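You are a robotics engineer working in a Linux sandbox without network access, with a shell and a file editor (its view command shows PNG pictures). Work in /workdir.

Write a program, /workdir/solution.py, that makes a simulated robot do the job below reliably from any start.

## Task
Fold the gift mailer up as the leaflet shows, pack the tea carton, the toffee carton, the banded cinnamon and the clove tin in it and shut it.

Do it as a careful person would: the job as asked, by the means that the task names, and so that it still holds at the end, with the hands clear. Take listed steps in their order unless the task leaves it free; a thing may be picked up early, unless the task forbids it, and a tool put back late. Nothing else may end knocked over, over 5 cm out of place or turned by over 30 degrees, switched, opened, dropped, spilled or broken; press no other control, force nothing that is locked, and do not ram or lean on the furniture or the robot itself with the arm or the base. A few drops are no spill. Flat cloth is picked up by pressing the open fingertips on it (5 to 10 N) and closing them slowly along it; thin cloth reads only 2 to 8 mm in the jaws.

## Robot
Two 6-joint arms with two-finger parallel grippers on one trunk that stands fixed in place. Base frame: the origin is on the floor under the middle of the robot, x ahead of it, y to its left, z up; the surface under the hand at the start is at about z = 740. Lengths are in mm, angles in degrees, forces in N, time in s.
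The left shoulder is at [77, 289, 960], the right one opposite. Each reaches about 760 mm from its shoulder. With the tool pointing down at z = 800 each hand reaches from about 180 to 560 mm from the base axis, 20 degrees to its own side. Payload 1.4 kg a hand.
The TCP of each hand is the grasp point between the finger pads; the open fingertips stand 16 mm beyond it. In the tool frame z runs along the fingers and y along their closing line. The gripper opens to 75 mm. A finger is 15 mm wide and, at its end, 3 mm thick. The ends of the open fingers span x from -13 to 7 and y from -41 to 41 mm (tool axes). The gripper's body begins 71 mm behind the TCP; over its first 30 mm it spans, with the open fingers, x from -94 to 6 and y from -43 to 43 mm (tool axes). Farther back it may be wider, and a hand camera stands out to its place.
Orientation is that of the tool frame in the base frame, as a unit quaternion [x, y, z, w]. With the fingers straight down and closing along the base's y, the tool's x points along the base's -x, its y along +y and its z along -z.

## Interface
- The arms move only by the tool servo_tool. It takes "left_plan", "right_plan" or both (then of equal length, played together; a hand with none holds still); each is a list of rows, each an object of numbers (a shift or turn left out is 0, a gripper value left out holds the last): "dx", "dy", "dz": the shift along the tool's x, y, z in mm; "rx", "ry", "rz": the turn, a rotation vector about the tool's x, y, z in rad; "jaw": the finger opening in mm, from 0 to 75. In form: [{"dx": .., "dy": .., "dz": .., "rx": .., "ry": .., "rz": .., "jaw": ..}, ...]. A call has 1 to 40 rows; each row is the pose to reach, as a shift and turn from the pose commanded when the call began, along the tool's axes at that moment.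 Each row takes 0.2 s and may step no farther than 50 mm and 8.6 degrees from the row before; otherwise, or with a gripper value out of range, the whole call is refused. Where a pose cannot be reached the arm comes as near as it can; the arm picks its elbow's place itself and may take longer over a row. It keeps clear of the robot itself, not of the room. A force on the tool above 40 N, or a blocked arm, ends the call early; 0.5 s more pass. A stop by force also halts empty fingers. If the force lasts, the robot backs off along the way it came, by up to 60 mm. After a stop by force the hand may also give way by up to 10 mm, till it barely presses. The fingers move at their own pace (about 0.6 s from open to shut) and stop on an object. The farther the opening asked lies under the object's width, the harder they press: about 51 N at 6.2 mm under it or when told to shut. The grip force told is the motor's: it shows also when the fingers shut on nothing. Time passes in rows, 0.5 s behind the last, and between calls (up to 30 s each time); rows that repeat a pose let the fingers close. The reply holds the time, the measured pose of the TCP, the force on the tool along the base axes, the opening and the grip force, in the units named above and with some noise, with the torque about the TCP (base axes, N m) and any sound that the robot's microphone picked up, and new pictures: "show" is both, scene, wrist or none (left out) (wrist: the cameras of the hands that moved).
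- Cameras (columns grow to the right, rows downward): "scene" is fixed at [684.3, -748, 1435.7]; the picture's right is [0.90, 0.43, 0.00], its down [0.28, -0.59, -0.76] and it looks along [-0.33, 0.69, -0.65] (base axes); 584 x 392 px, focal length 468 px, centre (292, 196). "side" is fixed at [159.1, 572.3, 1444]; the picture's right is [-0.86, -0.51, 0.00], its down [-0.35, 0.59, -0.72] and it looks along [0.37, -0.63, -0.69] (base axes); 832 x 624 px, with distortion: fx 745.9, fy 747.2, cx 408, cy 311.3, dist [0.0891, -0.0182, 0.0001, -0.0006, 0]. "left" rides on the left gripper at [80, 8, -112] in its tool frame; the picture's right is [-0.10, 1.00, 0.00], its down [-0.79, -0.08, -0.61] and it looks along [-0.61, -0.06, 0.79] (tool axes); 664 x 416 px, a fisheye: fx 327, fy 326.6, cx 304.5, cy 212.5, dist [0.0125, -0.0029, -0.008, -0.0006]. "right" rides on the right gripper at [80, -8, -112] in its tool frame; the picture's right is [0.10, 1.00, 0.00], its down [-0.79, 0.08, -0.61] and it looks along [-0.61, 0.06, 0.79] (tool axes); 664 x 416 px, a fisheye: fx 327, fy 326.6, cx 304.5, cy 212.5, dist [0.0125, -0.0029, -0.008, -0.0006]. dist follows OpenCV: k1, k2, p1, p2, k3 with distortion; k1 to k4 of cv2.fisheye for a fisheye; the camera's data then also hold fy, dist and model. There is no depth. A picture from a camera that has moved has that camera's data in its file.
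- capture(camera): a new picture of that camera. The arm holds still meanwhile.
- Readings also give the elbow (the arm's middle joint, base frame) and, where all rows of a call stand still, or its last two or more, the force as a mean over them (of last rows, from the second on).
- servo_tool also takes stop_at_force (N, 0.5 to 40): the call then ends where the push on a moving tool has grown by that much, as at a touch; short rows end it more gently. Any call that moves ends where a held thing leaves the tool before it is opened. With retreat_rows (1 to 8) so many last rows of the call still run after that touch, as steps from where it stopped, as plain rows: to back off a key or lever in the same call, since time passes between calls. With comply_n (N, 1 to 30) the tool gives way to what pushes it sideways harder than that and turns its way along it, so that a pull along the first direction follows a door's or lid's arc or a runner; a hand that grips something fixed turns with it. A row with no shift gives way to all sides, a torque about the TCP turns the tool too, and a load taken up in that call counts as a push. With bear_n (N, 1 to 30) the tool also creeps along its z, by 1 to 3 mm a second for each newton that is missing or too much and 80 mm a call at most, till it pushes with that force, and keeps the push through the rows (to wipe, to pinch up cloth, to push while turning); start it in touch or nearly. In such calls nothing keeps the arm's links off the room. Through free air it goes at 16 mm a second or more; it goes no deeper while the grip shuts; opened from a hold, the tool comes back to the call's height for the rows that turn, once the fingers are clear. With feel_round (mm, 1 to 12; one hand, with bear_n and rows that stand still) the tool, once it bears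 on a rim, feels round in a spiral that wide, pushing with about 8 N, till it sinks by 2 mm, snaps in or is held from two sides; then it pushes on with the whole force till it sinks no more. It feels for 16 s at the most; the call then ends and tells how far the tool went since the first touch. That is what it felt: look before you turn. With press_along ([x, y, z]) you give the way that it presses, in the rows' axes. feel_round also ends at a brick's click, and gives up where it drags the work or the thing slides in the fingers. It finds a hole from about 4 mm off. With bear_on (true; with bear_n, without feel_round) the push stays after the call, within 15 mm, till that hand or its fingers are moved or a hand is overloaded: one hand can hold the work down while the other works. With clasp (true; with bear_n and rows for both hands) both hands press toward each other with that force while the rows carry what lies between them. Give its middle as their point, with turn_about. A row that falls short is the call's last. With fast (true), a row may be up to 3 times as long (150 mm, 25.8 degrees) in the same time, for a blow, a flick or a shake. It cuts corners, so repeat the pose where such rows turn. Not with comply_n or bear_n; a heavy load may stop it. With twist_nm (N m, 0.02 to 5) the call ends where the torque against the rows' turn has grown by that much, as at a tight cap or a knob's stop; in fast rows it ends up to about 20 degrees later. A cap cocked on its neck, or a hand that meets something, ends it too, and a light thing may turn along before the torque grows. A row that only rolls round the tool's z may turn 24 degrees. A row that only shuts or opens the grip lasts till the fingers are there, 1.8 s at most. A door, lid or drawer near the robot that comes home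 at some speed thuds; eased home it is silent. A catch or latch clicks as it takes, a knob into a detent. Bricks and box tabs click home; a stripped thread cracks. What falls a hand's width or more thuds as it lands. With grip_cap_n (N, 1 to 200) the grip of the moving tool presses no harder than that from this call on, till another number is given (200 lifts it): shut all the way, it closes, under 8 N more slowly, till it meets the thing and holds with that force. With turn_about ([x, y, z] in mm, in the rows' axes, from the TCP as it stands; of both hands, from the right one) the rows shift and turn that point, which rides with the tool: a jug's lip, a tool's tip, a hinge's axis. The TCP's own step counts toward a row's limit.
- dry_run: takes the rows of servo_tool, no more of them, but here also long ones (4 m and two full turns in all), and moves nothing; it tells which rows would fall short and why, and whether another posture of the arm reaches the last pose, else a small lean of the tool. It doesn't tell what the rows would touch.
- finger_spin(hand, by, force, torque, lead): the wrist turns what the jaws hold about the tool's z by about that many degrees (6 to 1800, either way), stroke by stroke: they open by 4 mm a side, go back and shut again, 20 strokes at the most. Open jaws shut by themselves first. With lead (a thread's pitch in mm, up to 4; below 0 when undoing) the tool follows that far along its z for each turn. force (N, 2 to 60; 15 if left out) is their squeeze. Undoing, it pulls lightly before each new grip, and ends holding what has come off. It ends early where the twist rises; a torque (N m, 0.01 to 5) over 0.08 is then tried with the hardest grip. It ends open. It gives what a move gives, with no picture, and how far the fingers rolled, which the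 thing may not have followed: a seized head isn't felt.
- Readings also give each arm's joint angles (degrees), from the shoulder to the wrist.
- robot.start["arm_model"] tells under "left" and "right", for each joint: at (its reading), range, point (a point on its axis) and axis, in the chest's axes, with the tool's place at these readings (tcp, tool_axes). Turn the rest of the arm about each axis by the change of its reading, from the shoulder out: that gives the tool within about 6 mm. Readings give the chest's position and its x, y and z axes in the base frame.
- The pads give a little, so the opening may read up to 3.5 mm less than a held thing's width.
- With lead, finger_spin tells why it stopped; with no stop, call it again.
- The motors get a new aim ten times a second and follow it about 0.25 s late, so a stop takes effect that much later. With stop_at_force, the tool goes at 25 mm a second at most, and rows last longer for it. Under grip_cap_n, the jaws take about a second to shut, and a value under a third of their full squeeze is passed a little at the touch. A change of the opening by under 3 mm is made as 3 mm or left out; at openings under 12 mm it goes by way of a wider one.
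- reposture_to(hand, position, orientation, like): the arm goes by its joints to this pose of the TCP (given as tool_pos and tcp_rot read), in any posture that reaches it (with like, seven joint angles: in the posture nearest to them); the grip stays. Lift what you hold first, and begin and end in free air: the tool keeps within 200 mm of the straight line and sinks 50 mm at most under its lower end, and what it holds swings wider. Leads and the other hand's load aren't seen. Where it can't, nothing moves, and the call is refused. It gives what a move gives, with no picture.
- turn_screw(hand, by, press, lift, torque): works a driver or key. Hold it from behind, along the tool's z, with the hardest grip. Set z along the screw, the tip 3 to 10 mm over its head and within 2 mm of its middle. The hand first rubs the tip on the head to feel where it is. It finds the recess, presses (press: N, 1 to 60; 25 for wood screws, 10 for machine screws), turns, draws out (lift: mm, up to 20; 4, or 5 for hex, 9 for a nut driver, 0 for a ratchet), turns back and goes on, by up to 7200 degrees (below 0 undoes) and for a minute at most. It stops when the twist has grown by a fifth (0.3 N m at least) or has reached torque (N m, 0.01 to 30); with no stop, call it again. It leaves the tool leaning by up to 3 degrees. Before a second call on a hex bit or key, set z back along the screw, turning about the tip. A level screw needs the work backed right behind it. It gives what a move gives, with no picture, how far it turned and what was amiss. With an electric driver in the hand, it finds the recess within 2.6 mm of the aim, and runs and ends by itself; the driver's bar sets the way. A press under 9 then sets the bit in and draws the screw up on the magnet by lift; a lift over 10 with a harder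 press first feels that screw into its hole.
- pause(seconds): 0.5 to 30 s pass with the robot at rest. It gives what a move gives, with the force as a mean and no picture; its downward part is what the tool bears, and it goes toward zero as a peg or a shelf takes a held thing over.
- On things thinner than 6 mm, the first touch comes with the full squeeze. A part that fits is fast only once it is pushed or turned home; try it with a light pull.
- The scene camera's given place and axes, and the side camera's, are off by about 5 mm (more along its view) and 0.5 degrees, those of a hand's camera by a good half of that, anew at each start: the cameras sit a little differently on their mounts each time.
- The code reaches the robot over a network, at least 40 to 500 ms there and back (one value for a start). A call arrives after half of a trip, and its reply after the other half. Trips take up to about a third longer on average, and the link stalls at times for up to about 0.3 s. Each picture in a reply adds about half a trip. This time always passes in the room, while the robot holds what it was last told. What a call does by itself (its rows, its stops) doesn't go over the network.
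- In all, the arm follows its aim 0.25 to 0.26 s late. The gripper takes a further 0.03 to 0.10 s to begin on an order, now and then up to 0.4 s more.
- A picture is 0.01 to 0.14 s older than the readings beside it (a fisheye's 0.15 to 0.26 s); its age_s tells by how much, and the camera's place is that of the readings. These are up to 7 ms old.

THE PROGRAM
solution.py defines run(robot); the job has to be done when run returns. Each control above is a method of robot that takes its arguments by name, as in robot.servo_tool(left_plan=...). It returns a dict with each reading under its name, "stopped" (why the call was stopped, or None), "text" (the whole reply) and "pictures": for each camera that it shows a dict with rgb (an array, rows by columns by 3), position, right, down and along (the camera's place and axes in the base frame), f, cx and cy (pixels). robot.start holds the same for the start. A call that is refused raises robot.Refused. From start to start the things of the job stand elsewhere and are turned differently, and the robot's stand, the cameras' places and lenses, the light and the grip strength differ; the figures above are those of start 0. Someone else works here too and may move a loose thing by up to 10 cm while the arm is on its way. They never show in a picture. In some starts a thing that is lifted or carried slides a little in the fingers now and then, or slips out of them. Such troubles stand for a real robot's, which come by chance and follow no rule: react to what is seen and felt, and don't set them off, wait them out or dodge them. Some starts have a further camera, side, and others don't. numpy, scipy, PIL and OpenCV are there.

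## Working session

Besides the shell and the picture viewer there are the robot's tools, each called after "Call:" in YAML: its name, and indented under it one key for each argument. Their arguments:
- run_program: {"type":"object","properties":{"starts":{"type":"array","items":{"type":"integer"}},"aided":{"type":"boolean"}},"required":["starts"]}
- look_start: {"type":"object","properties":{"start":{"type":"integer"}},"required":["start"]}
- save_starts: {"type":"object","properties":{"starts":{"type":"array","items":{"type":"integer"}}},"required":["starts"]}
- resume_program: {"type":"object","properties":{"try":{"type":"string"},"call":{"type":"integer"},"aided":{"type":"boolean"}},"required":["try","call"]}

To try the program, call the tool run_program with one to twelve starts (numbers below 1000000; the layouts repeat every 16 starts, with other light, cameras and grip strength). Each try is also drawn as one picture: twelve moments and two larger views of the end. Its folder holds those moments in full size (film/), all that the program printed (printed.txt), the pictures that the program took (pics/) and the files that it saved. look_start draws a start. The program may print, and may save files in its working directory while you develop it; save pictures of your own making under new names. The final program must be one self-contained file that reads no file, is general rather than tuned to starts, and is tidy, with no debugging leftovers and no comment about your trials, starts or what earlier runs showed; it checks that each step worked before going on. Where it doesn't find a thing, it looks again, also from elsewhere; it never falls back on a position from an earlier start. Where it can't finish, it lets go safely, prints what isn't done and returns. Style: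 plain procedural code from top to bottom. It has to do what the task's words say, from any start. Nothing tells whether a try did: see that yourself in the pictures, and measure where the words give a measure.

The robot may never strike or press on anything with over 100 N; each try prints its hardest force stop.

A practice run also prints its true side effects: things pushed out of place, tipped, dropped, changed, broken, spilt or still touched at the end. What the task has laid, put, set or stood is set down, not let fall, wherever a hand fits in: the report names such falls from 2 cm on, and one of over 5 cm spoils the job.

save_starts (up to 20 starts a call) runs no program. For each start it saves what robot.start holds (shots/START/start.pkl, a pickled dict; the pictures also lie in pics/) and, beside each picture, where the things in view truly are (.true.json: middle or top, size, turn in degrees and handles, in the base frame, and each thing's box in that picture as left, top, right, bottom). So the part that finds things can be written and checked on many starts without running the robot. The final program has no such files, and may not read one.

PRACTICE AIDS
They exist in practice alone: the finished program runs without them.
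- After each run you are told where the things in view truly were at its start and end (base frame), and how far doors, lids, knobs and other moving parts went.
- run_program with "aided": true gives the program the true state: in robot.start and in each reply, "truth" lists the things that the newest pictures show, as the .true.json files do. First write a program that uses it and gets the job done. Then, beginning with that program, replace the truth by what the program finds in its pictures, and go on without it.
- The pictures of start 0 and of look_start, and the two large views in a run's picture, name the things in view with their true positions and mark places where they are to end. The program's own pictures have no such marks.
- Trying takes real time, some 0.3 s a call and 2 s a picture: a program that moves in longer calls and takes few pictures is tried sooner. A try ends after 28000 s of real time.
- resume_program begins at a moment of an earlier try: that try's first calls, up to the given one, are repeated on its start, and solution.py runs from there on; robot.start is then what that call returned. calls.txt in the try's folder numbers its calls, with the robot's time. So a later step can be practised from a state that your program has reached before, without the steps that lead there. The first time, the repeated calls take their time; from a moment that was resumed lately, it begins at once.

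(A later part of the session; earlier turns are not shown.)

Call:
run_program:
  starts: [0,2,3,6,7]
  aided: true

```text
start 0: the program ran to its end; ended at 618 s after 217 calls; force stops 1, the hardest at 40 N; side effects: gift front is still touched; gift right side is still touched; picture: runs/074_start0/film.png
truly, at the start (base frame, mm): gift mailer middle [407.0, -79.0, 741.0], turned -86.0 degrees; tea carton middle [349.0, 224.0, 750.0], turned -67.0 degrees; gift mailer inside top [411.0, -79.0, 743.0], turned -86.0 degrees; toffee carton middle [481.0, 204.0, 749.0], turned -55.0 degrees; banded cinnamon middle [443.0, -408.0, 749.0], turned 21.0 degrees; clove tin middle [331.0, -341.0, 749.0], turned -28.0 degrees; gift mailer left front ear middle [312.0, 40.0, 741.0], turned to -0.0 degrees (shut 90.0, open 0.0); gift mailer left wall top middle [396.0, 90.0, 741.0], turned to 0.0 degrees (shut 90.0, open 0.0); gift mailer left inner wall middle [394.0, 124.0, 741.0], turned to 0.0 degrees (shut 90.0, open 0.0); gift mailer left outer wall middle [398.0, 55.0, 741.0], turned to -0.0 degrees (shut 90.0, open 0.0); gift mailer right front ear middle [329.0, -210.0, 741.0], turned to -0.0 degrees (shut 90.0, open 0.0); gift mailer left back ear middle [485.0, 51.0, 741.0], turned to 0.0 degrees (shut 90.0, open 0.0); gift mailer right outer wall middle [416.0, -214.0, 741.0], turned to -0.0 degrees (shut 90.0, open 0.0); gift mailer right wall top middle [418.0, -249.0, 741.0], turned to 0.0 degrees (shut 90.0, open 0.0); gift mailer right inner wall middle [420.0, -283.0, 741.0], turned to 0.0 degrees (shut 90.0, open 0.0); gift mailer front wall middle [319.0, -85.0, 741.0], turned to 0.0 degrees (shut 90.0, open 0.0)
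truly, at the end (base frame, mm): gift mailer middle [407.0, 10.0, 742.0], turned -75.0 degrees; tea carton middle [356.0, 388.0, 750.0], turned 0.0 degrees; gift mailer inside top [411.0, 11.0, 743.0], turned -75.0 degrees; toffee carton middle [474.0, 386.0, 749.0], turned 1.0 degrees; banded cinnamon middle [443.0, -408.0, 749.0], turned 21.0 degrees; clove tin middle [352.0, -484.0, 749.0], turned 51.0 degrees; gift mailer left front ear middle [291.0, 108.0, 742.0], turned to 1.0 degrees (shut 90.0, open 0.0); gift mailer right outer wall middle [431.0, -80.0, 772.0], turned to 107.6 degrees (shut 90.0, open 0.0); gift mailer right front ear middle [356.0, -133.0, 742.0], turned to 0.4 degrees (shut 90.0, open 0.0); gift mailer right wall top middle [429.0, -70.0, 805.0], turned to 0.1 degrees (shut 90.0, open 0.0); gift mailer right inner wall middle [423.0, -50.0, 832.0], turned to 22.4 degrees (shut 90.0, open 0.0); gift mailer front wall middle [322.0, -13.0, 741.0], turned to 0.0 degrees (shut 90.0, open 0.0); gift mailer left outer wall middle [372.0, 141.0, 742.0], turned to 0.0 degrees (shut 90.0, open 0.0); gift mailer left wall top middle [363.0, 174.0, 742.0], turned to 1.0 degrees (shut 90.0, open 0.0); gift mailer right back ear middle [523.0, -88.0, 742.0], turned to 0.1 degrees (shut 90.0, open 0.0); gift mailer left inner wall middle [354.0, 206.0, 750.0], turned to 14.0 degrees (shut 90.0, open 0.0)
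truly, parts that move: gift mailer left front ear turns from 90 (shut) to 0 (open) degrees: -0 at the start, -0 to 1.1 on the way, 1 at the end; gift mailer left wall top turns from 90 (shut) to 0 (open) degrees: 0 at the start, -5.2 to 1.4 on the way, 1 at the end; gift mailer left inner wall turns from 90 (shut) to 0 (open) degrees: 0 at the start, 0 to 52.5 on the way, 14 at the end; gift mailer left outer wall turns from 90 (shut) to 0 (open) degrees: -0 at the start, -1.4 to 0.6 on the way, 0 at the end; gift mailer right front ear turns from 90 (shut) to 0 (open) degrees: -0 at the start, -0 to 0.4 on the way, 0.4 at the end; gift mailer left back ear turns from 90 (shut) to 0 (open) degrees: 0 at the start, 0 to 0.3 on the way, 0.2 at the end; gift mailer right outer wall turns from 90 (shut) to 0 (open) degrees: -0 at the start, -0.1 to 139.5 on the way, 107.6 at the end; gift mailer right wall top turns from 90 (shut) to 0 (open) degrees: 0 at the start, -1.2 to 7 on the way, 0.1 at the end

start 2: the program ran to its end; ended at 1050 s after 454 calls; force stops 0; side effects: none; picture: runs/074_start2/film.png
truly, at the start (base frame, mm): gift mailer middle [384.0, 66.0, 741.0], turned -122.0 degrees; tea carton middle [286.0, 285.0, 750.0], turned 60.0 degrees; gift mailer inside top [387.0, 64.0, 743.0], turned -122.0 degrees; toffee carton middle [575.0, 330.0, 749.0], turned 11.0 degrees; banded cinnamon middle [357.0, -393.0, 749.0], turned 93.0 degrees; clove tin middle [326.0, -230.0, 749.0], turned -151.0 degrees; gift mailer right wall top middle [293.0, -78.0, 741.0], turned to 0.0 degrees (shut 90.0, open 0.0); gift mailer right outer wall middle [311.0, -48.0, 741.0], turned to -0.0 degrees (shut 90.0, open 0.0); gift mailer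 left front ear middle [377.0, 218.0, 741.0], turned to -0.0 degrees (shut 90.0, open 0.0); gift mailer right inner wall middle [274.0, -106.0, 741.0], turned to 0.0 degrees (shut 90.0, open 0.0); gift mailer right back ear middle [390.0, -86.0, 741.0], turned to 0.0 degrees (shut 90.0, open 0.0); gift mailer front wall middle [309.0, 113.0, 741.0], turned to 0.0 degrees (shut 90.0, open 0.0); gift mailer left outer wall middle [456.0, 180.0, 741.0], turned to -0.0 degrees (shut 90.0, open 0.0); gift mailer right front ear middle [244.0, 7.0, 741.0], turned to -0.0 degrees (shut 90.0, open 0.0); gift mailer left wall top middle [474.0, 210.0, 741.0], turned to 0.0 degrees (shut 90.0, open 0.0); gift mailer left inner wall middle [493.0, 239.0, 741.0], turned to 0.0 degrees (shut 90.0, open 0.0)
truly, at the end (base frame, mm): gift mailer middle [395.0, -1.0, 741.0], turned -92.0 degrees; tea carton middle [403.0, -10.0, 753.0], turned -2.0 degrees; toffee carton middle [399.0, 56.0, 752.0], turned -4.0 degrees; banded cinnamon middle [402.0, -60.0, 752.0], turned -180.0 degrees; clove tin middle [407.0, -7.0, 772.0], turned 95.0 degrees; gift mailer right wall top middle [392.0, -101.0, 805.0], turned to 83.5 degrees (shut 90.0, open 0.0); gift mailer left wall top middle [398.0, 99.0, 805.0], turned to 89.9 degrees (shut 90.0, open 0.0); gift mailer right outer wall middle [392.0, -104.0, 773.0], turned to 89.6 degrees (shut 90.0, open 0.0); gift mailer right front ear middle [360.0, -100.0, 772.0], turned to 89.5 degrees (shut 90.0, open 0.0); gift mailer right lid wing middle [393.0, -92.0, 779.0], turned to 92.0 degrees (shut 90.0, open 0.0); gift mailer right inner wall middle [392.0, -97.0, 774.0], turned to 95.9 degrees (shut 90.0, open 0.0); gift mailer left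 outer wall middle [398.0, 103.0, 773.0], turned to 89.6 degrees (shut 90.0, open 0.0); gift mailer left lid wing middle [398.0, 90.0, 779.0], turned to 92.8 degrees (shut 90.0, open 0.0); gift mailer left front ear middle [366.0, 100.0, 772.0], turned to 89.5 degrees (shut 90.0, open 0.0); gift mailer right back ear middle [423.0, -102.0, 771.0], turned to 89.5 degrees (shut 90.0, open 0.0); gift mailer left inner wall middle [398.0, 96.0, 774.0], turned to 89.5 degrees (shut 90.0, open 0.0)
truly, parts that move: gift mailer right wall top turns from 90 (shut) to 0 (open) degrees: 0 at the start, -0.2 to 94.6 on the way, 83.5 at the end; gift mailer right outer wall turns from 90 (shut) to 0 (open) degrees: -0 at the start, -0.1 to 90.4 on the way, 89.6 at the end; gift mailer left front ear turns from 90 (shut) to 0 (open) degrees: -0 at the start, -27.9 to 154.2 on the way, 89.5 at the end; gift mailer right inner wall turns from 90 (shut) to 0 (open) degrees: 0 at the start, 0 to 109.8 on the way, 95.9 at the end; gift mailer right back ear turns from 90 (shut) to 0 (open) degrees: 0 at the start, -43.5 to 149.6 on the way, 89.5 at the end; gift mailer front wall turns from 90 (shut) to 0 (open) degrees: 0 at the start, 0 to 147.1 on the way, 89.3 at the end; gift mailer left outer wall turns from 90 (shut) to 0 (open) degrees: -0 at the start, -1.3 to 90.4 on the way, 89.6 at the end; gift mailer right front ear turns from 90 (shut) to 0 (open) degrees: -0 at the start, -27.9 to 155.4 on the way, 89.5 at the end

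start 3: the program ran to its end; ended at 581 s after 241 calls; force stops 0; side effects: none; picture: runs/074_start3/film.png
truly, at the start (base frame, mm): gift mailer middle [444.0, -171.0, 741.0], turned -156.0 degrees; tea carton middle [413.0, 346.0, 750.0], turned 39.0 degrees; gift mailer inside top [445.0, -175.0, 743.0], turned -156.0 degrees; toffee carton middle [295.0, 170.0, 749.0], turned 19.0 degrees; banded cinnamon middle [297.0, -472.0, 749.0], turned 49.0 degrees; clove tin middle [294.0, -359.0, 749.0], turned 86.0 degrees; gift mailer right back ear middle [365.0, -302.0, 741.0], turned to 0.0 degrees (shut 90.0, open 0.0); gift mailer right outer wall middle [321.0, -227.0, 741.0], turned to -0.0 degrees (shut 90.0, open 0.0); gift mailer right wall top middle [289.0, -241.0, 741.0], turned to 0.0 degrees (shut 90.0, open 0.0); gift mailer right inner wall middle [257.0, -255.0, 741.0], turned to 0.0 degrees (shut 90.0, open 0.0); gift mailer back wall middle [480.0, -252.0, 741.0], turned to -0.0 degrees (shut 90.0, open 0.0); gift mailer right lid wing middle [410.0, -378.0, 741.0], turned to 0.0 degrees (shut 90.0, open 0.0); gift mailer right front ear middle [294.0, -143.0, 741.0], turned to -0.0 degrees (shut 90.0, open 0.0); gift mailer front wall middle [408.0, -91.0, 741.0], turned to 0.0 degrees (shut 90.0, open 0.0); gift mailer lid middle [515.0, -331.0, 741.0], turned to -0.0 degrees (shut 90.0, open 0.0); gift mailer tuck flap middle [549.0, -406.0, 741.0], turned to -0.0 degrees (shut 90.0, open 0.0)
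truly, at the end (base frame, mm): gift mailer middle [420.0, 38.0, 741.0], turned -154.0 degrees; tea carton middle [447.0, 387.0, 750.0], turned -2.0 degrees; gift mailer inside top [421.0, 35.0, 743.0], turned -154.0 degrees; toffee carton middle [344.0, 440.0, 749.0], turned 0.0 degrees; banded cinnamon middle [297.0, -472.0, 749.0], turned 49.0 degrees; clove tin middle [408.0, -503.0, 749.0], turned 173.0 degrees; gift mailer right lid wing middle [393.0, -169.0, 742.0], turned to 0.1 degrees (shut 90.0, open 0.0); gift mailer right back ear middle [346.0, -95.0, 742.0], turned to 0.1 degrees (shut 90.0, open 0.0); gift mailer front wall middle [381.0, 117.0, 742.0], turned to 0.1 degrees (shut 90.0, open 0.0); gift mailer right front ear middle [269.0, 61.0, 742.0], turned to -0.0 degrees (shut 90.0, open 0.0); gift mailer right inner wall middle [236.0, -52.0, 742.0], turned to -0.0 degrees (shut 90.0, open 0.0); gift mailer right wall top middle [267.0, -37.0, 742.0], turned to -0.0 degrees (shut 90.0, open 0.0); gift mailer right outer wall middle [298.0, -21.0, 742.0], turned to 0.0 degrees (shut 90.0, open 0.0); gift mailer left front ear middle [493.0, 171.0, 742.0], turned to 0.2 degrees (shut 90.0, open 0.0); gift mailer lid middle [497.0, -118.0, 742.0], turned to -0.0 degrees (shut 90.0, open 0.0); gift mailer back wall middle [459.0, -41.0, 742.0], turned to 0.0 degrees (shut 90.0, open 0.0)
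truly, parts that move: gift mailer right back ear turns from 90 (shut) to 0 (open) degrees: 0 at the start, 0 to 0.2 on the way, 0.1 at the end; gift mailer right outer wall turns from 90 (shut) to 0 (open) degrees: -0 at the start, -0 to 0.1 on the way, 0 at the end; gift mailer right wall top turns from 90 (shut) to 0 (open) degrees: 0 at the start, 0 to 0 on the way, -0 at the end; gift mailer right inner wall turns from 90 (shut) to 0 (open) degrees: 0 at the start, 0 to 0 on the way, -0 at the end; gift mailer back wall turns from 90 (shut) to 0 (open) degrees: -0 at the start, -0 to -0 on the way, 0 at the end; gift mailer right lid wing turns from 90 (shut) to 0 (open) degrees: 0 at the start, 0 to 0.2 on the way, 0.1 at the end; gift mailer right front ear turns from 90 (shut) to 0 (open) degrees: -0 at the start, -0 to -0 on the way, -0 at the end; gift mailer front wall turns from 90 (shut) to 0 (open) degrees: 0 at the start, 0 to 0.2 on the way, 0.1 at the end

start 6: the program ran to its end; ended at 461 s after 202 calls; force stops 0; side effects: gift back is still touched; picture: runs/074_start6/film.png
truly, at the start (base frame, mm): gift mailer middle [573.0, -241.0, 741.0], turned 106.0 degrees; tea carton middle [610.0, 124.0, 750.0], turned 88.0 degrees; gift mailer inside top [569.0, -242.0, 743.0], turned 106.0 degrees; toffee carton middle [339.0, 155.0, 749.0], turned -32.0 degrees; banded cinnamon middle [322.0, -471.0, 749.0], turned 111.0 degrees; clove tin middle [409.0, -537.0, 749.0], turned 78.0 degrees; gift mailer right lid wing middle [374.0, -177.0, 741.0], turned to 0.0 degrees (shut 90.0, open 0.0); gift mailer right back ear middle [456.0, -144.0, 741.0], turned to 0.0 degrees (shut 90.0, open 0.0); gift mailer right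 inner wall middle [518.0, -44.0, 741.0], turned to 0.0 degrees (shut 90.0, open 0.0); gift mailer right wall top middle [527.0, -78.0, 741.0], turned to 0.0 degrees (shut 90.0, open 0.0); gift mailer right outer wall middle [537.0, -111.0, 741.0], turned to -0.0 degrees (shut 90.0, open 0.0); gift mailer tuck flap middle [325.0, -310.0, 741.0], turned to -0.0 degrees (shut 90.0, open 0.0); gift mailer lid middle [405.0, -288.0, 741.0], turned to -0.0 degrees (shut 90.0, open 0.0); gift mailer left lid wing middle [435.0, -399.0, 741.0], turned to 0.0 degrees (shut 90.0, open 0.0); gift mailer back wall middle [488.0, -265.0, 741.0], turned to -0.0 degrees (shut 90.0, open 0.0); gift mailer right front ear middle [623.0, -98.0, 741.0], turned to -0.0 degrees (shut 90.0, open 0.0)
truly, at the end (base frame, mm): gift mailer middle [379.0, 4.0, 742.0], turned -91.0 degrees; tea carton middle [505.0, 382.0, 750.0], turned 180.0 degrees; gift mailer inside top [383.0, 4.0, 743.0], turned -91.0 degrees; toffee carton middle [345.0, 382.0, 749.0], turned 0.0 degrees; banded cinnamon middle [350.0, -636.0, 749.0], turned 180.0 degrees; clove tin middle [409.0, -537.0, 749.0], turned 78.0 degrees; gift mailer left back ear middle [467.0, 128.0, 742.0], turned to 0.6 degrees (shut 90.0, open 0.0); gift mailer back wall middle [467.0, 3.0, 741.0], turned to -0.0 degrees (shut 90.0, open 0.0); gift mailer front wall middle [292.0, 5.0, 751.0], turned to 16.9 degrees (shut 90.0, open 0.0); gift mailer right front ear middle [292.0, -120.0, 750.0], turned to 0.2 degrees (shut 90.0, open 0.0); gift mailer left outer wall middle [380.0, 139.0, 742.0], turned to 0.1 degrees (shut 90.0, open 0.0); gift mailer left lid wing middle [555.0, 117.0, 742.0], turned to 0.5 degrees (shut 90.0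, open 0.0); gift mailer lid middle [553.0, 2.0, 742.0], turned to 0.1 degrees (shut 90.0, open 0.0); gift mailer left wall top middle [381.0, 173.0, 742.0], turned to 0.8 degrees (shut 90.0, open 0.0); gift mailer right outer wall middle [377.0, -131.0, 742.0], turned to 0.1 degrees (shut 90.0, open 0.0); gift mailer left inner wall middle [381.0, 205.0, 754.0], turned to 23.4 degrees (shut 90.0, open 0.0)
truly, parts that move: gift mailer right lid wing turns from 90 (shut) to 0 (open) degrees: 0 at the start, 0 to 0.5 on the way, 0.4 at the end; gift mailer right back ear turns from 90 (shut) to 0 (open) degrees: 0 at the start, 0 to 0.5 on the way, 0.5 at the end; gift mailer right inner wall turns from 90 (shut) to 0 (open) degrees: 0 at the start, 0 to 53.3 on the way, 22.7 at the end; gift mailer right wall top turns from 90 (shut) to 0 (open) degrees: 0 at the start, 0 to 3.3 on the way, 0.6 at the end; gift mailer right outer wall turns from 90 (shut) to 0 (open) degrees: -0 at the start, -0.1 to 0.2 on the way, 0.1 at the end; gift mailer tuck flap turns from 90 (shut) to 0 (open) degrees: -0 at the start, -0 to -0 on the way, 0 at the end; gift mailer lid turns from 90 (shut) to 0 (open) degrees: -0 at the start, -0 to 0.1 on the way, 0.1 at the end; gift mailer left lid wing turns from 90 (shut) to 0 (open) degrees: 0 at the start, 0 to 0.5 on the way, 0.5 at the end

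start 7: the program ran to its end; ended at 606 s after 242 calls; force stops 0; side effects: gift front is still touched; gift right dust is still touched; picture: runs/074_start7/film.png
truly, at the start (base frame, mm): gift mailer middle [339.0, 65.0, 741.0], turned -71.0 degrees; tea carton middle [547.0, 317.0, 750.0], turned -1.0 degrees; gift mailer inside top [343.0, 67.0, 743.0], turned -71.0 degrees; toffee carton middle [419.0, 434.0, 749.0], turned -57.0 degrees; banded cinnamon middle [393.0, -352.0, 749.0], turned -138.0 degrees; clove tin middle [589.0, -178.0, 749.0], turned 63.0 degrees; gift mailer left outer wall middle [295.0, 193.0, 741.0], turned to -0.0 degrees (shut 90.0, open 0.0); gift mailer left wall top middle [284.0, 226.0, 741.0], turned to 0.0 degrees (shut 90.0, open 0.0); gift mailer left front ear middle [217.0, 156.0, 741.0], turned to -0.0 degrees (shut 90.0, open 0.0); gift mailer left inner wall middle [273.0, 259.0, 741.0], turned to 0.0 degrees (shut 90.0, open 0.0); gift mailer left back ear middle [381.0, 212.0, 741.0], turned to 0.0 degrees (shut 90.0, open 0.0); gift mailer right front ear middle [297.0, -81.0, 741.0], turned to -0.0 degrees (shut 90.0, open 0.0); gift mailer front wall middle [256.0, 37.0, 741.0], turned to 0.0 degrees (shut 90.0, open 0.0); gift mailer back wall middle [422.0, 94.0, 741.0], turned to -0.0 degrees (shut 90.0, open 0.0); gift mailer right outer wall middle [383.0, -62.0, 741.0], turned to -0.0 degrees (shut 90.0, open 0.0); gift mailer right wall top middle [394.0, -95.0, 741.0], turned to 0.0 degrees (shut 90.0, open 0.0)
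truly, at the end (base frame, mm): gift mailer middle [401.0, 0.0, 742.0], turned -89.0 degrees; tea carton middle [457.0, 543.0, 750.0], turned 0.0 degrees; gift mailer inside top [405.0, 0.0, 743.0], turned -89.0 degrees; toffee carton middle [419.0, 434.0, 749.0], turned -57.0 degrees; banded cinnamon middle [389.0, -379.0, 749.0], turned 180.0 degrees; clove tin middle [514.0, -383.0, 749.0], turned 53.0 degrees; gift mailer right back ear middle [436.0, -100.0, 774.0], turned to 87.6 degrees (shut 90.0, open 0.0); gift mailer right outer wall middle [402.0, -135.0, 742.0], turned to 0.0 degrees (shut 90.0, open 0.0); gift mailer front wall middle [345.0, 0.0, 773.0], turned to 91.4 degrees (shut 90.0, open 0.0); gift mailer right front ear middle [348.0, -125.0, 772.0], turned to 3.3 degrees (shut 90.0, open 0.0); gift mailer left front ear middle [345.0, 125.0, 772.0], turned to 2.4 degrees (shut 90.0, open 0.0); gift mailer right wall top middle [403.0, -170.0, 742.0], turned to 0.2 degrees (shut 90.0, open 0.0); gift mailer right lid wing middle [467.0, -114.0, 860.0], turned to 0.2 degrees (shut 90.0, open 0.0); gift mailer left back ear middle [434.0, 102.0, 774.0], turned to 85.4 degrees (shut 90.0, open 0.0); gift mailer right inner wall middle [403.0, -198.0, 760.0], turned to 35.7 degrees (shut 90.0, open 0.0); gift mailer left outer wall middle [400.0, 135.0, 742.0], turned to 0.3 degrees (shut 90.0, open 0.0)
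truly, parts that move: gift mailer left outer wall turns from 90 (shut) to 0 (open) degrees: -0 at the start, -0.5 to 2.2 on the way, 0.3 at the end; gift mailer left wall top turns from 90 (shut) to 0 (open) degrees: 0 at the start, -5.5 to 1.2 on the way, 1 at the end; gift mailer left front ear turns from 90 (shut) to 0 (open) degrees: -0 at the start, -27.9 to 6.1 on the way, 2.4 at the end; gift mailer left inner wall turns from 90 (shut) to 0 (open) degrees: 0 at the start, -0.2 to 53.3 on the way, 13.3 at the end; gift mailer left back ear turns from 90 (shut) to 0 (open) degrees: 0 at the start, -33.2 to 144.2 on the way, 85.4 at the end; gift mailer right front ear turns from 90 (shut) to 0 (open) degrees: -0 at the start, -27.9 to 5.2 on the way, 3.3 at the end; gift mailer front wall turns from 90 (shut) to 0 (open) degrees: 0 at the start, 0 to 147.1 on the way, 91.4 at the end; gift mailer back wall turns from 90 (shut) to 0 (open) degrees: -0 at the start, -0.1 to 149.5 on the way, 87 at the end
```

```bash
cd /workdir; cat > lg.sh <<'EOF'
#!/bin/bash
# lg.sh RUNGLOB from_regex nlines
for d in /workdir/runs/$1; do echo "== $(basename $d)"; awk "/$2/{f=1} f" $d/log.txt | head -${3:-60} | sed -E 's/ (lfe|lbe|rfe|rbe|lo|ro|lt|rt|li|ri|front|back)=(8[789]|9[012])\??(\/(8[6789]|9[0123]))?\b\??//g; s/ [a-z]+=-?[0-2]\??\/-?[0-2]\b//g; s/  +/ /g; s/array//g; s/^ ?fit \[([^]]*)\]/f \1/; s/'"'"'//g' | cut -c1-${4:-200}; done
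EOF
chmod +x lg.sh; ./lg.sh 074_start2 goal 100
```

```text
== 074_start2
goal [390. 0. 0.]
seen tea carton [293.5 291. 740. 62.1] [286.0, 285.0, 750.0] 60.0
held l [-198.1 138.5 15.2] F [-0.4 -1.3 1.4] w 44.4 [384 66 -32]
seen clove tin [ 336. -224. 740. 86.4] [326.0, -230.0, 749.0] -151.0
held r [ 110.8 -277.4 13.6] F [-0.1 -0.6 1.2] w 46.9 [384 66 -32]
seen toffee carton [588. 333.5 740. 10.8] [575.0, 330.0, 749.0] 11.0
missed l [ 31.3 329. 20.1] F [ 0.7 0.7 -2.1] w 0.0 [384 66 -32]
seen toffee carton [634.5 259. 740. 16.2] [618.0, 256.0, 749.0] 15.0
seen toffee carton [634. 260.5 740. 16.2] [618.0, 256.0, 749.0] 15.0
held l [109.1 293.4 21.4] F [ 0.3 0.3 -1.4] w 41.5 [384 66 -32]
SAVED clear_table call 55 t 102.5 [384 66 -32][389.1 69.7 -32.1]
f 7le 290 0.25 mis 0.002 [384 66 -32][389. 69.9 -32. ]
(dragged, 12, ([ 85.5, -40. , 2.8])) l [ 89.5 -39.6 3.2] F [ 4. -4.9 -13.5] w 75.0 [393 25 -32]
f 8le, 9ri, 10sc 1547 0.21 mis 0.001 [393 25 -32][399. 28.2 -32.2]
f 11ri 279 0.18 mis 0.006 [393 25 -32][400.6 29.2 -32.2]
(swing, left, ([ 56.7, 219.8, 0. ]), 32, np.float64(5.8)) l [-41.9 201.4 3.6] F [-4.1 -1.9 -1.9] w 0.0 [372 22 -11]
(swing, left, ([ 56.7, 219.8, 0. ]), 32, np.float64(1.0)) l [-59. 194. 3.9] F [-3.8 -2. -2.2] w 0.0 [370 19 -6]
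f 12le, 13ri, 14sc 1575 0.23 mis 0.001 [370 19 -6][374.7 23.4 -6.1]
f 15ri 266 0.17 mis 0.007 [370 19 -6][375.6 24.2 -6.1]
(swing, left, ([ 56.7, 219.8, 0. ]), 6, np.float64(4.5)) l [ 50.7 223. 3.8] F [-4.2 -0.2 -1.7] w 0.0 [369 20 -5]
(swing, left, ([ 56.7, 219.8, 0. ]), 6, np.float64(1.5)) l [ 39. 222. 4.2] F [-4.5 -0.6 -1.4] w 0.0 [367 19 -3]
(swing, left, ([ 56.7, 219.8, 0. ]), 6, np.float64(0.7)) l [ 35.9 221.9 3.9] F [-4.7 -0.7 -1. ] w 0.0 [367 19 -2]
f 16le, 17ri, 18sc 1606 0.2 mis 0.001 [367 19 -2][372.1 22.9 -1.8]
f 19ri 318 0.21 mis 0.004 [367 19 -2][372. 21.9 -1.7]
(dragged, 12, ([ 71.4, -24.1, 2.8])) r [ 75. -25.7 2.8] F [ 3.5 -4.2 -14.1] w 75.0 [384 3 -3]
f 20le, 21ri, 22sc 1657 0.18 mis 0.001 [384 3 -3][389.8 6.2 -2.7]
SAVED straighten call 110 t 204.0 [384 3 -3][389.8 6.2 -2.7]
f 23le, 24ri 872 0.27 mis 0.001 [384 3 -3][390.3 6.6 -2.6]
f 25le 265 0.36 mis 0.002 [384 3 -3][390.4 6.6 -2.6]
f 26le 427 0.28 mis 0.001 [384 4 -3][389.4 6.8 -2.7] li=22/20
f 27ri 321 0.31 mis 0.002 [384 4 -3][389.8 7.2 -2.7] li=22/21
f 28ri 416 0.26 mis 0.002 [382 3 -3][389.1 7.3 -3.2] li=21/21 ri=24/23
f 29ri 278 0.34 mis 0.005 [382 3 -3][388.1 8.1 -3.1] li=21/21 ri=24/23
f 30ri 352 0.44 mis 0.005 [378 1 -3][384.2 7.4 -3. ] front=14/14 li=21/21 ri=23/23
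SAVED raise_edges call 143 t 298.5 [378 1 -3][384.2 7.4 -3. ] front=14/14 li=21/21 ri=23/23
f 31le, 32ri 501 0.74 mis 0.001 [388 3 -3][392.6 8.9 -2.9] front=57/59 back=22/22 li=21/21 ri=23?/23
front max r [-14.5 -41.7 17.8] F [ 6.4 -0.1 -17.3] w 21.1 [389 3 -3] front=147 back=22 lfe=-28 li=21? rfe=-28 ri=23?
f 33ri, 34sc 880 0.44 mis 0.002 [389 3 -3][395.7 9.9 -2.8] back=22/23 lfe=-13/-13 li=21/21 rfe=-13/-15 ri=23?/23
SAVED raise_front call 164 t 357.9 [389 3 -3][395.7 9.9 -2.8] back=22/23 lfe=-13/-13 li=21/21 rfe=-13/-15 ri=23?/23
back max [389 4 -3] front=80 back=152 lfe=-13? lt=-5 li=4 rfe=-13 rbe=-44 ri=23?
f 35le, 36ri 765 0.36 mis 0.001 [389 4 -3][394.6 8.5 -2.4] front=80?/88 lfe=-13/-13 lbe=-21?/-20 li=13/12 rfe=-13/-15 rbe=-21/-20 ri=23/23
SAVED raise_back call 181 t 422.9 [389 4 -3][394.6 8.5 -2.4] front=80?/88 lfe=-13/-13 lbe=-21?/-20 li=13/12 rfe=-13/-15 rbe=-21/-20 ri=23/23
f 37le 395 0.49 mis 0.002 [389 4 -3][394.7 7.9 -2.4] front=80/88 lfe=-13?/-14 lbe=-21?/-20 li=13?/12 rfe=-13/-15 rbe=-21/-20 ri=23/23
f 38le, 39ri 835 0.34 mis 0.001 [389 4 -3][394.9 8. -2.4] front=81?/83 back=78/78 li=13/12 rfe=-13/-15 rbe=-21?/-20 ri=23/23
f 40ri 416 0.47 mis 0.001 [389 4 -3][396.2 7.7 -2.6] front=81/83 back=77/78 li=13/12 rfe=-13?/-15 rbe=-21?/-20 ri=23?/23
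f 41le, 42ri 837 0.47 mis 0.001 [389 4 -3][395.1 7.3 -2.5] front=80?/82 back=73/73 lbe=86/88 li=13/12 rfe=93/92 ri=23/23
SAVED turn_ears_in call 213 t 559.9 [389 4 -3][395.1 7.3 -2.5] front=80?/82 back=73/73 lbe=86/88 li=13/12 rfe=93/92 ri=23/23
f 43ri 356 0.34 mis 0.001 [384 3 -3][391.5 7. -3.3] lbe=86/88 li=13/12 rfe=93/92 ri=23?/23
 ~~ heard: click, click
f 44le, 45ri 700 0.5 mis 0.001 [387 4 -2][392. 7.2 -2. ] lbe=86/88 li=13/12 rt=84/90 ri=95/90
SAVED rightside call 253 t 636.0 [387 4 -2][392. 7.2 -2. ] lbe=86/88 li=13/12 rt=84/90 ri=95/90
f 46le 359 0.53 mis 0.001 [388 4 -2][393.1 7. -2.2] lbe=86?/88 li=13?/12 rt=84/90 ri=95/90
 ~~ heard: click, click
f 47le, 48ri 616 0.48 mis 0.001 [393 3 -4][397.9 7.2 -3.7] rt=84/90 ri=96/90
SAVED leftside call 293 t 713.3 [393 3 -4][397.9 7.2 -3.7] rt=84/90 ri=96/90
SAVED roll_sides call 293 t 713.3 [393 3 -4][397.9 7.2 -3.7] rt=84/90 ri=96/90
seen banded cinnamon [ 362. -387. 740. -86.4] [357.0, -393.0, 749.0] 93.0
held r [ -11. -393.9 13.1] F [-0. -0.5 -1.1] w 28.1 [393 3 -4] rt=84? ri=96?
f 49ri 187 0.51 mis 0.002 [393 3 -4][399. 7.5 -3.5] rt=84/90 ri=96/90
banded cinnamon [394 4 -4] rt=84 ri=96
 goods {tea: ([-77, 372, 10], 2, 0), tof: ([80, 383, 9], 2, 0), ban: ([2, -60, 12], 0, 0), clo: ([92, -390, 9], -52, 0)}
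seen toffee carton [511.5 389.5 740. 0. ] [502.0, 385.0, 749.0] -1.0
held l [ 87.7 389.7 14.6] F [ 0.1 0. -0.6] w 41.3 [394 4 -4] rt=84 ri=96
f 50le 181 0.87 mis 0.003 [394 4 -4][401.2 7.8 -3.6] rt=84?/90 ri=96?/90
toffee carton [396 2 -4] rt=84 ri=96
 goods {tea: ([-80, 371, 10], 3, 0), tof: ([-2, 49, 12], -2, 0), ban: ([1, -62, 12], 1, 0), clo: ([90, -390, 9], -51, 0)}
seen tea carton [347. 386. 740. 0.] [345.0, 383.0, 750.0] -1.0
held l [-79.2 375.1 14.2] F [ 1.2 0.3 -2.9] w 44.2 [396 2 -4] rt=84 ri=96
f 51le 171 0.59 mis 0.003 [396 2 -4][402.9 6.7 -3.7] rt=84/90 ri=96/90
tea carton [396 3 -4] rt=84 ri=96
 goods {tea: ([0, -14, 13], -1, 0), tof: ([-4, 50, 12], -2, 0), ban: ([-1, -62, 12], 1, 0), clo: ([89, -389, 9], -51, 0)}
seen clove tin [ 478. -381. 740. -121.5] [467.0, -387.0, 749.0] 125.0
held r [ 100.7 -380.7 14. ] F [-0.7 -0.1 1.2] w 46.8 [396 3 -4] rt=84? ri=96?
f 52ri 156 0.7 mis 0.003 [396 3 -4][402.5 6.8 -3.7] rt=84/90 ri=96/90
clove tin [396 3 -4] rt=84 ri=96
 goods {tea: ([0, -14, 13], -1, 0), tof: ([-4, 50, 12], -2, 0), ban: ([-1, -62, 12], 1, 0), clo: ([4, -11, 32], -83, 0)}
SAVED pack_goods call 365 t 846.6 [396 3 -4][402.5 6.8 -3.7] rt=84/90 ri=96/90
f 53le, 54ri 587 0.52 mis 0.001 [396 3 -4][401.5 6.3 -3.8] rt=84/90 ri=96/90
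f 55le 261 0.52 mis 0.002 [396 3 -4][401.2 6. -3.8] rt=84/90 ri=96/90
125 [396 3 -4] lid=-2 lw=127 rt=84 ri=96
max [399 0 -6] lw=156 rt=84 ri=96
f 56le, 57sc 558 0.77 mis 0.002 [399 1 -6][404.3 6. -5.1] lw=93/80 rt=84/90 ri=96/90
f 58ri 267 0.87 mis 0.003 [396 1 -5][403.9 5.3 -5.5] lw=93/88 rt=84?/90 ri=96?/90
125 [396 1 -5] lid=-2 lw=93? rw=126 rt=84 ri=96?
max [399 3 -3] lw=93? rw=154 rt=84 ri=96?
f 59ri, 60sc 497 0.73 mis 0.003 [399 3 -3][404.8 7.4 -3.5] lw=93/90 rw=92?/88 rt=84?/90 ri=96?/90
f 61le, 62ri 747 0.63 mis 0.002 [399 3 -4][405.1 6.7 -3.5] lid=1?/3 tuck=41?/41 lw=93/92 rw=92/90 rt=84/90 ri=96/90
SAVED turn_flaps_in call 420 t 994.2 [399 3 -4][405.1 6.7 -3.5] lid=1?/3 tuck=41?/41 lw=93/92 rw=92/90 rt=84/90 ri=96/90
in [392 2 -5] lid=64 tuck=143 lw=93? rw=92 rt=84 ri=96
 (lost)
held [392 1 -4] lid=79 tuck=141 lw=93 rw=92 rt=84 ri=96?
open [391 -1 -5] lid=79 tuck=115 lw=93 rw=92 rt=84 ri=96?
free [395 -1 -2] lid=79 tuck=99 lw=93 rw=92? rt=84? ri=96?
90 [395 0 -2] lid=91 tuck=88 lw=93 rw=92? rt=84? ri=96?
pressed [395 0 -2] lid=91 tuck=88 lw=93 rw=92? rt=84? ri=96?
f 63le, 64ri, 65sc 648 0.74 mis 0.002 [395 -1 -2][401.9 5.1 -1.3] lid=91?/90 tuck=89?/90 lw=93/92 rw=92/91 rt=84/90 ri=96/90
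SAVED shut call 454 t 1049.0 [395 -1 -2][401.9 5.1 -1.3] lid=91?/90 tuck=89?/90 lw=93/92 rw=92/91 rt=84/90 ri=96/90
DONE
```

View /workdir/runs/074_start2/film.png

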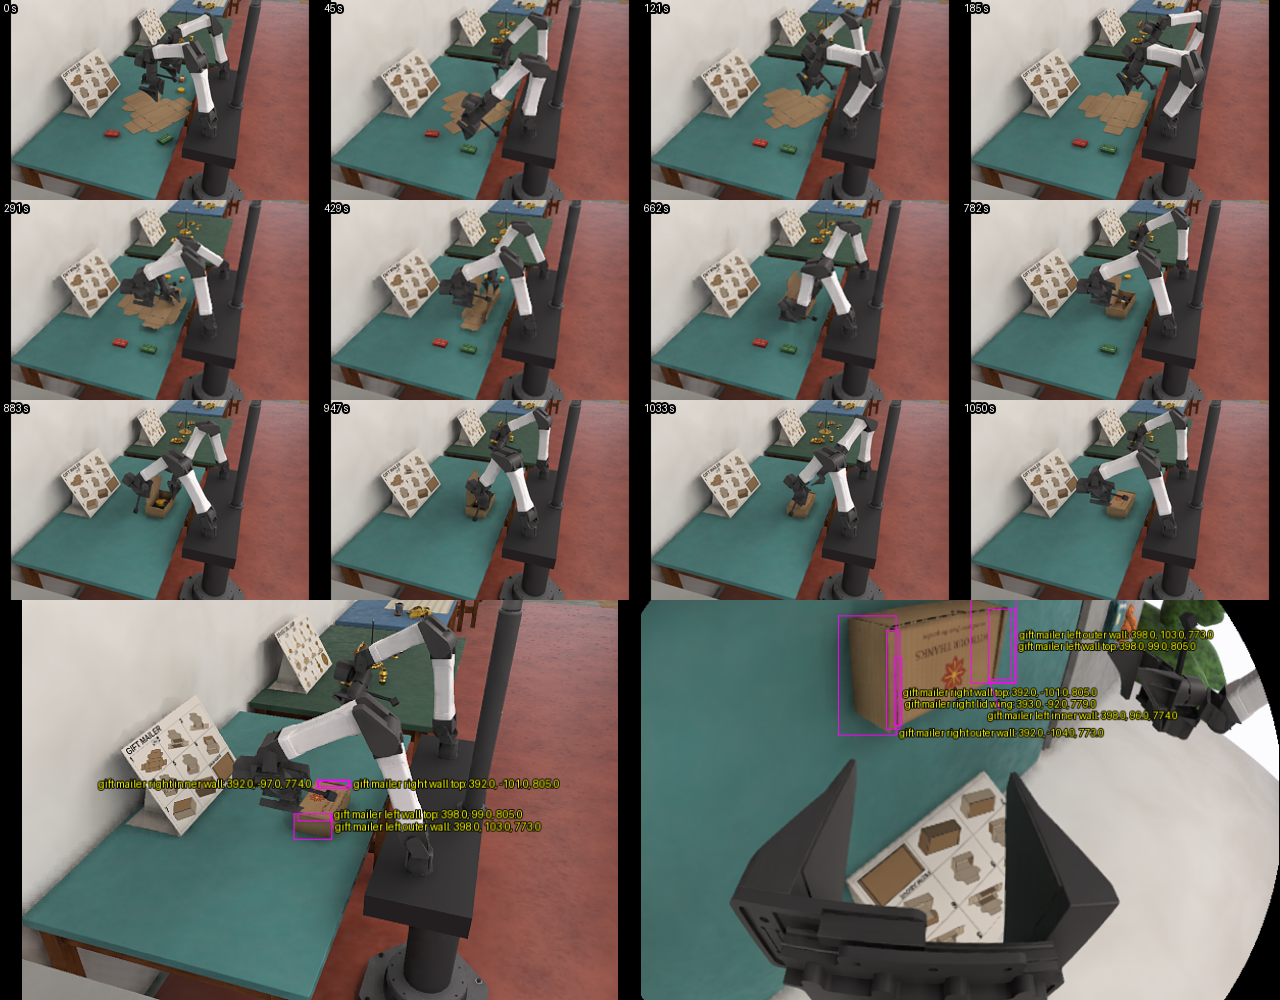

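```bash
cd /workdir; ./lg.sh 074_start0 "SAVED straighten" 40 230;  ./lg.sh 074_start7 "SAVED raise_edges" 40 230
```

```text
== 074_start0
SAVED straighten call 74 t 151.9 [392 -14 1][389.9 -15.7 0.7]
f 15le, 16ri 917 0.25 mis 0.001 [392 -14 1][390.2 -15.8 0.6]
f 17le 258 0.4 mis 0.002 [392 -14 1][390.4 -15.7 0.6]
f 18le 442 0.24 mis 0.002 [390 -12 1][388.7 -14.5 1.1] li=22/21
f 19ri 337 0.33 mis 0.003 [390 -12 1][388.5 -14.4 1.1] li=22/21
f 20ri 451 0.28 mis 0.001 [389 -13 1][388.3 -14.5 1. ] li=22/21 ri=22/21
f 21ri 286 0.32 mis 0.005 [389 -13 1][387.5 -14.3 1. ] li=22/22 ri=22/21
f 22ri 307 0.38 mis 0.005 [386 -15 1][383.6 -15.2 0.8] li=22/22 ri=22/21
SAVED raise_edges call 107 t 251.9 [386 -15 1][383.6 -15.2 0.8] li=22/22 ri=22/21
f 23le, 24ri 491 0.33 mis 0.014 [386 -15 1][383.1 -17.9 0.8] front=0/57 li=22/22 ri=22?/21
front max r [ 18.7 -44.4 9.5] F [ 2.7 1.7 -16.6] w 18.9 [386 -15 1] li=22? ri=22?
f 25ri, 26sc 829 0.34 mis 0.007 [386 -15 1][384. -16.1 0.9] front=0/81 lfe=0/-18 li=22/22 rfe=0/-18 ri=22?/21
SAVED raise_front call 128 t 314.7 [386 -15 1][384. -16.1 0.9] front=0/81 lfe=0/-18 li=22/22 rfe=0/-18 ri=22?/21
!! servo_tool stopped in row 35 (right hand): the force on the tool passed its limit at 40 N (the readings are from after the stop); the commanded pose is now the measured one right joints allow a turn about the tools z of: [70.0,
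 at left [37.7 56.6 9.4] q [ 30.1 40.2 103.8 17.3 65.7 -53. ] F [2.6, 0.2, 0.5] [(21, finger, base), (24, finger, table), (26, finger, back)]
 at right [ 255.9 -110.9 9.8] q [ 2.5 71.2 73.8 -20.6 42.2 43.5] F [-4.8, -1.3, 1.7] [(-3, finger, table), (17, cam, right back ear), (22, finger, right wing)]
back max [386 -15 1] lt=-5 li=5 ri=22
f 27le, 28ri 495 0.44 mis 0.199 [386 -15 1][384.8 -15.7 0.9] front=0?/82 back=0?/83 lfe=0/-18 lbe=0/-14 li=14/13 rfe=0/-18 rbe=0/-15 ri=22/21
SAVED raise_back call 146 t 385.7 [386 -15 1][384.8 -15.7 0.9] front=0?/82 back=0?/83 lfe=0/-18 lbe=0/-14 li=14/13 rfe=0/-18 rbe=0/-15 ri=22/21
f 29le 224 0.53 mis 0.194 [386 -15 1][385.1 -16.4 1. ] front=0/82 back=0/83 lfe=0?/-18 lbe=0?/-14 li=14/13 rfe=0/-18 rbe=0/-15 ri=22/21
f 30le, 31ri 486 0.46 mis 0.201 [386 -15 1][385.2 -15.8 0.9] front=0?/84 back=0?/67 lfe=0/90 lbe=0/88 li=14/13 rfe=0/-18 rbe=0/-15 ri=22/21
f 32ri 196 0.57 mis 0.222 [386 -15 1][385.4 -16.1 0.9] front=0/84 back=0/67 lfe=0/91 lbe=0/88 li=14/13 rfe=0?/-18 rbe=0?/-15 ri=22/21
f 33le, 34ri 414 0.36 mis 0.139 [386 -15 1][385.4 -16.7 0.8] front=0?/86 back=0?/31 lfe=-0/91 lbe=0/90 li=14/13 rfe=0/91 rbe=0/90 ri=22/21
SAVED turn_ears_in call 178 t 529.1 [386 -15 1][385.4 -16.7 0.8] front=0?/86 back=0?/31 lfe=-0/91 lbe=0/90 li=14/13 rfe=0/91 rbe=0/90 ri=22/21
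f 35ri 190 0.56 mis 0.214 [386 -15 1][385.8 -15.9 0.7] front=0/90 back=-0/85 lfe=0/91 lbe=0/91 li=14/13 rfe=0/91 rbe=-0?/90 ri=22/21
TROUBLE the right tabs did not click
[407 10 15][385.8 -15.9 0.7] front=0/90 back=-0?/85 lfe=1/91 lbe=0?/91 li=14/13 rfe=0/91 rbe=0/90 ro=108/-0 ri=22/21
== 074_start7
SAVED raise_edges call 133 t 269.3 [381 -3 1][379.2 -2.9 1.3] front=15/15 li=23/23 ri=22/21
f 31le, 32ri 418 1.04 mis 0.003 [388 0 2][383.5 -3.3 1.7] front=57/59 back=22/21 li=23/23 ri=22?/21
front max r [-12.9 -42.4 18.2] F [ 6.2 0.1 -17.2] w 20.9 [388 0 2] front=147 back=22 lfe=-28 li=23 rfe=-28 ri=22?
f 33ri, 34sc 783 0.43 mis 0.002 [388 0 2][386.4 -1. 1.9] back=22/22 lfe=-13/-14 li=23/23 rfe=-13/-15 ri=22?/21
SAVED raise_front call 154 t 328.4 [388 0 2][386.4 -1. 1.9] back=22/22 lfe=-13/-14 li=23/23 rfe=-13/-15 ri=22?/21
back max [387 0 2] front=86 back=150 lid=3 lfe=-13? lbe=-33 lt=-5 li=4 rfe=-13 rbe=-33 ri=22?
f 35le, 36ri 850 0.38 mis 0.001 [387 0 2][385.8 -0.8 2.1] front=86?/88 lfe=-13/-13 lbe=-16/-15 li=13/12 rfe=-13/-15 rbe=-16?/-16 ri=22/22
SAVED raise_back call 171 t 392.5 [387 0 2][385.8 -0.8 2.1] front=86?/88 lfe=-13/-13 lbe=-16/-15 li=13/12 rfe=-13/-15 rbe=-16?/-16 ri=22/22
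f 37le 432 0.51 mis 0.002 [387 0 2][386.7 -1.3 2.2] front=86/88 lfe=-13?/-14 lbe=-16?/-16 li=13?/12 rfe=-13/-15 rbe=-16/-16 ri=22/22
f 38le, 39ri 776 0.5 mis 0.005 [397 1 -1][395.4 -1.4 -1. ]/77 back=74/76 lfe=6/90 lbe=86?/87 li=13/12 rfe=-13/-15 rbe=-16/-16 ri=22/22
f 40ri 393 0.49 mis 0.008 [397 1 -1][396.6 -1.1 -1.1]/78 back=75/76 lfe=6/90 lbe=86/87 li=13/13 rfe=-13?/-14 rbe=-16?/-16 ri=22?/22
f 41le, 42ri 805 0.46 mis 0.001 [405 0 1][403.4 -2. 1.3]/81 back=72/73 lfe=2/90 lbe=86/87 li=13/13 rfe=3/90 ri=22/22
SAVED turn_ears_in call 203 t 528.5 [405 0 1][403.4 -2. 1.3]/81 back=72/73 lfe=2/90 lbe=86/87 li=13/13 rfe=3/90 ri=22/22
f 43ri 394 0.59 mis 0.002 [402 1 1][402. -0.5 0.9] lfe=2/90 lbe=86/87 li=13/13 rfe=3?/90 ri=22?/22
TROUBLE the right tabs did not click
[401 0 1][402. -0.5 0.9] back=84/90 lfe=2/90 lbe=85/87 li=13?/13 rfe=3/90 ri=36/22
```

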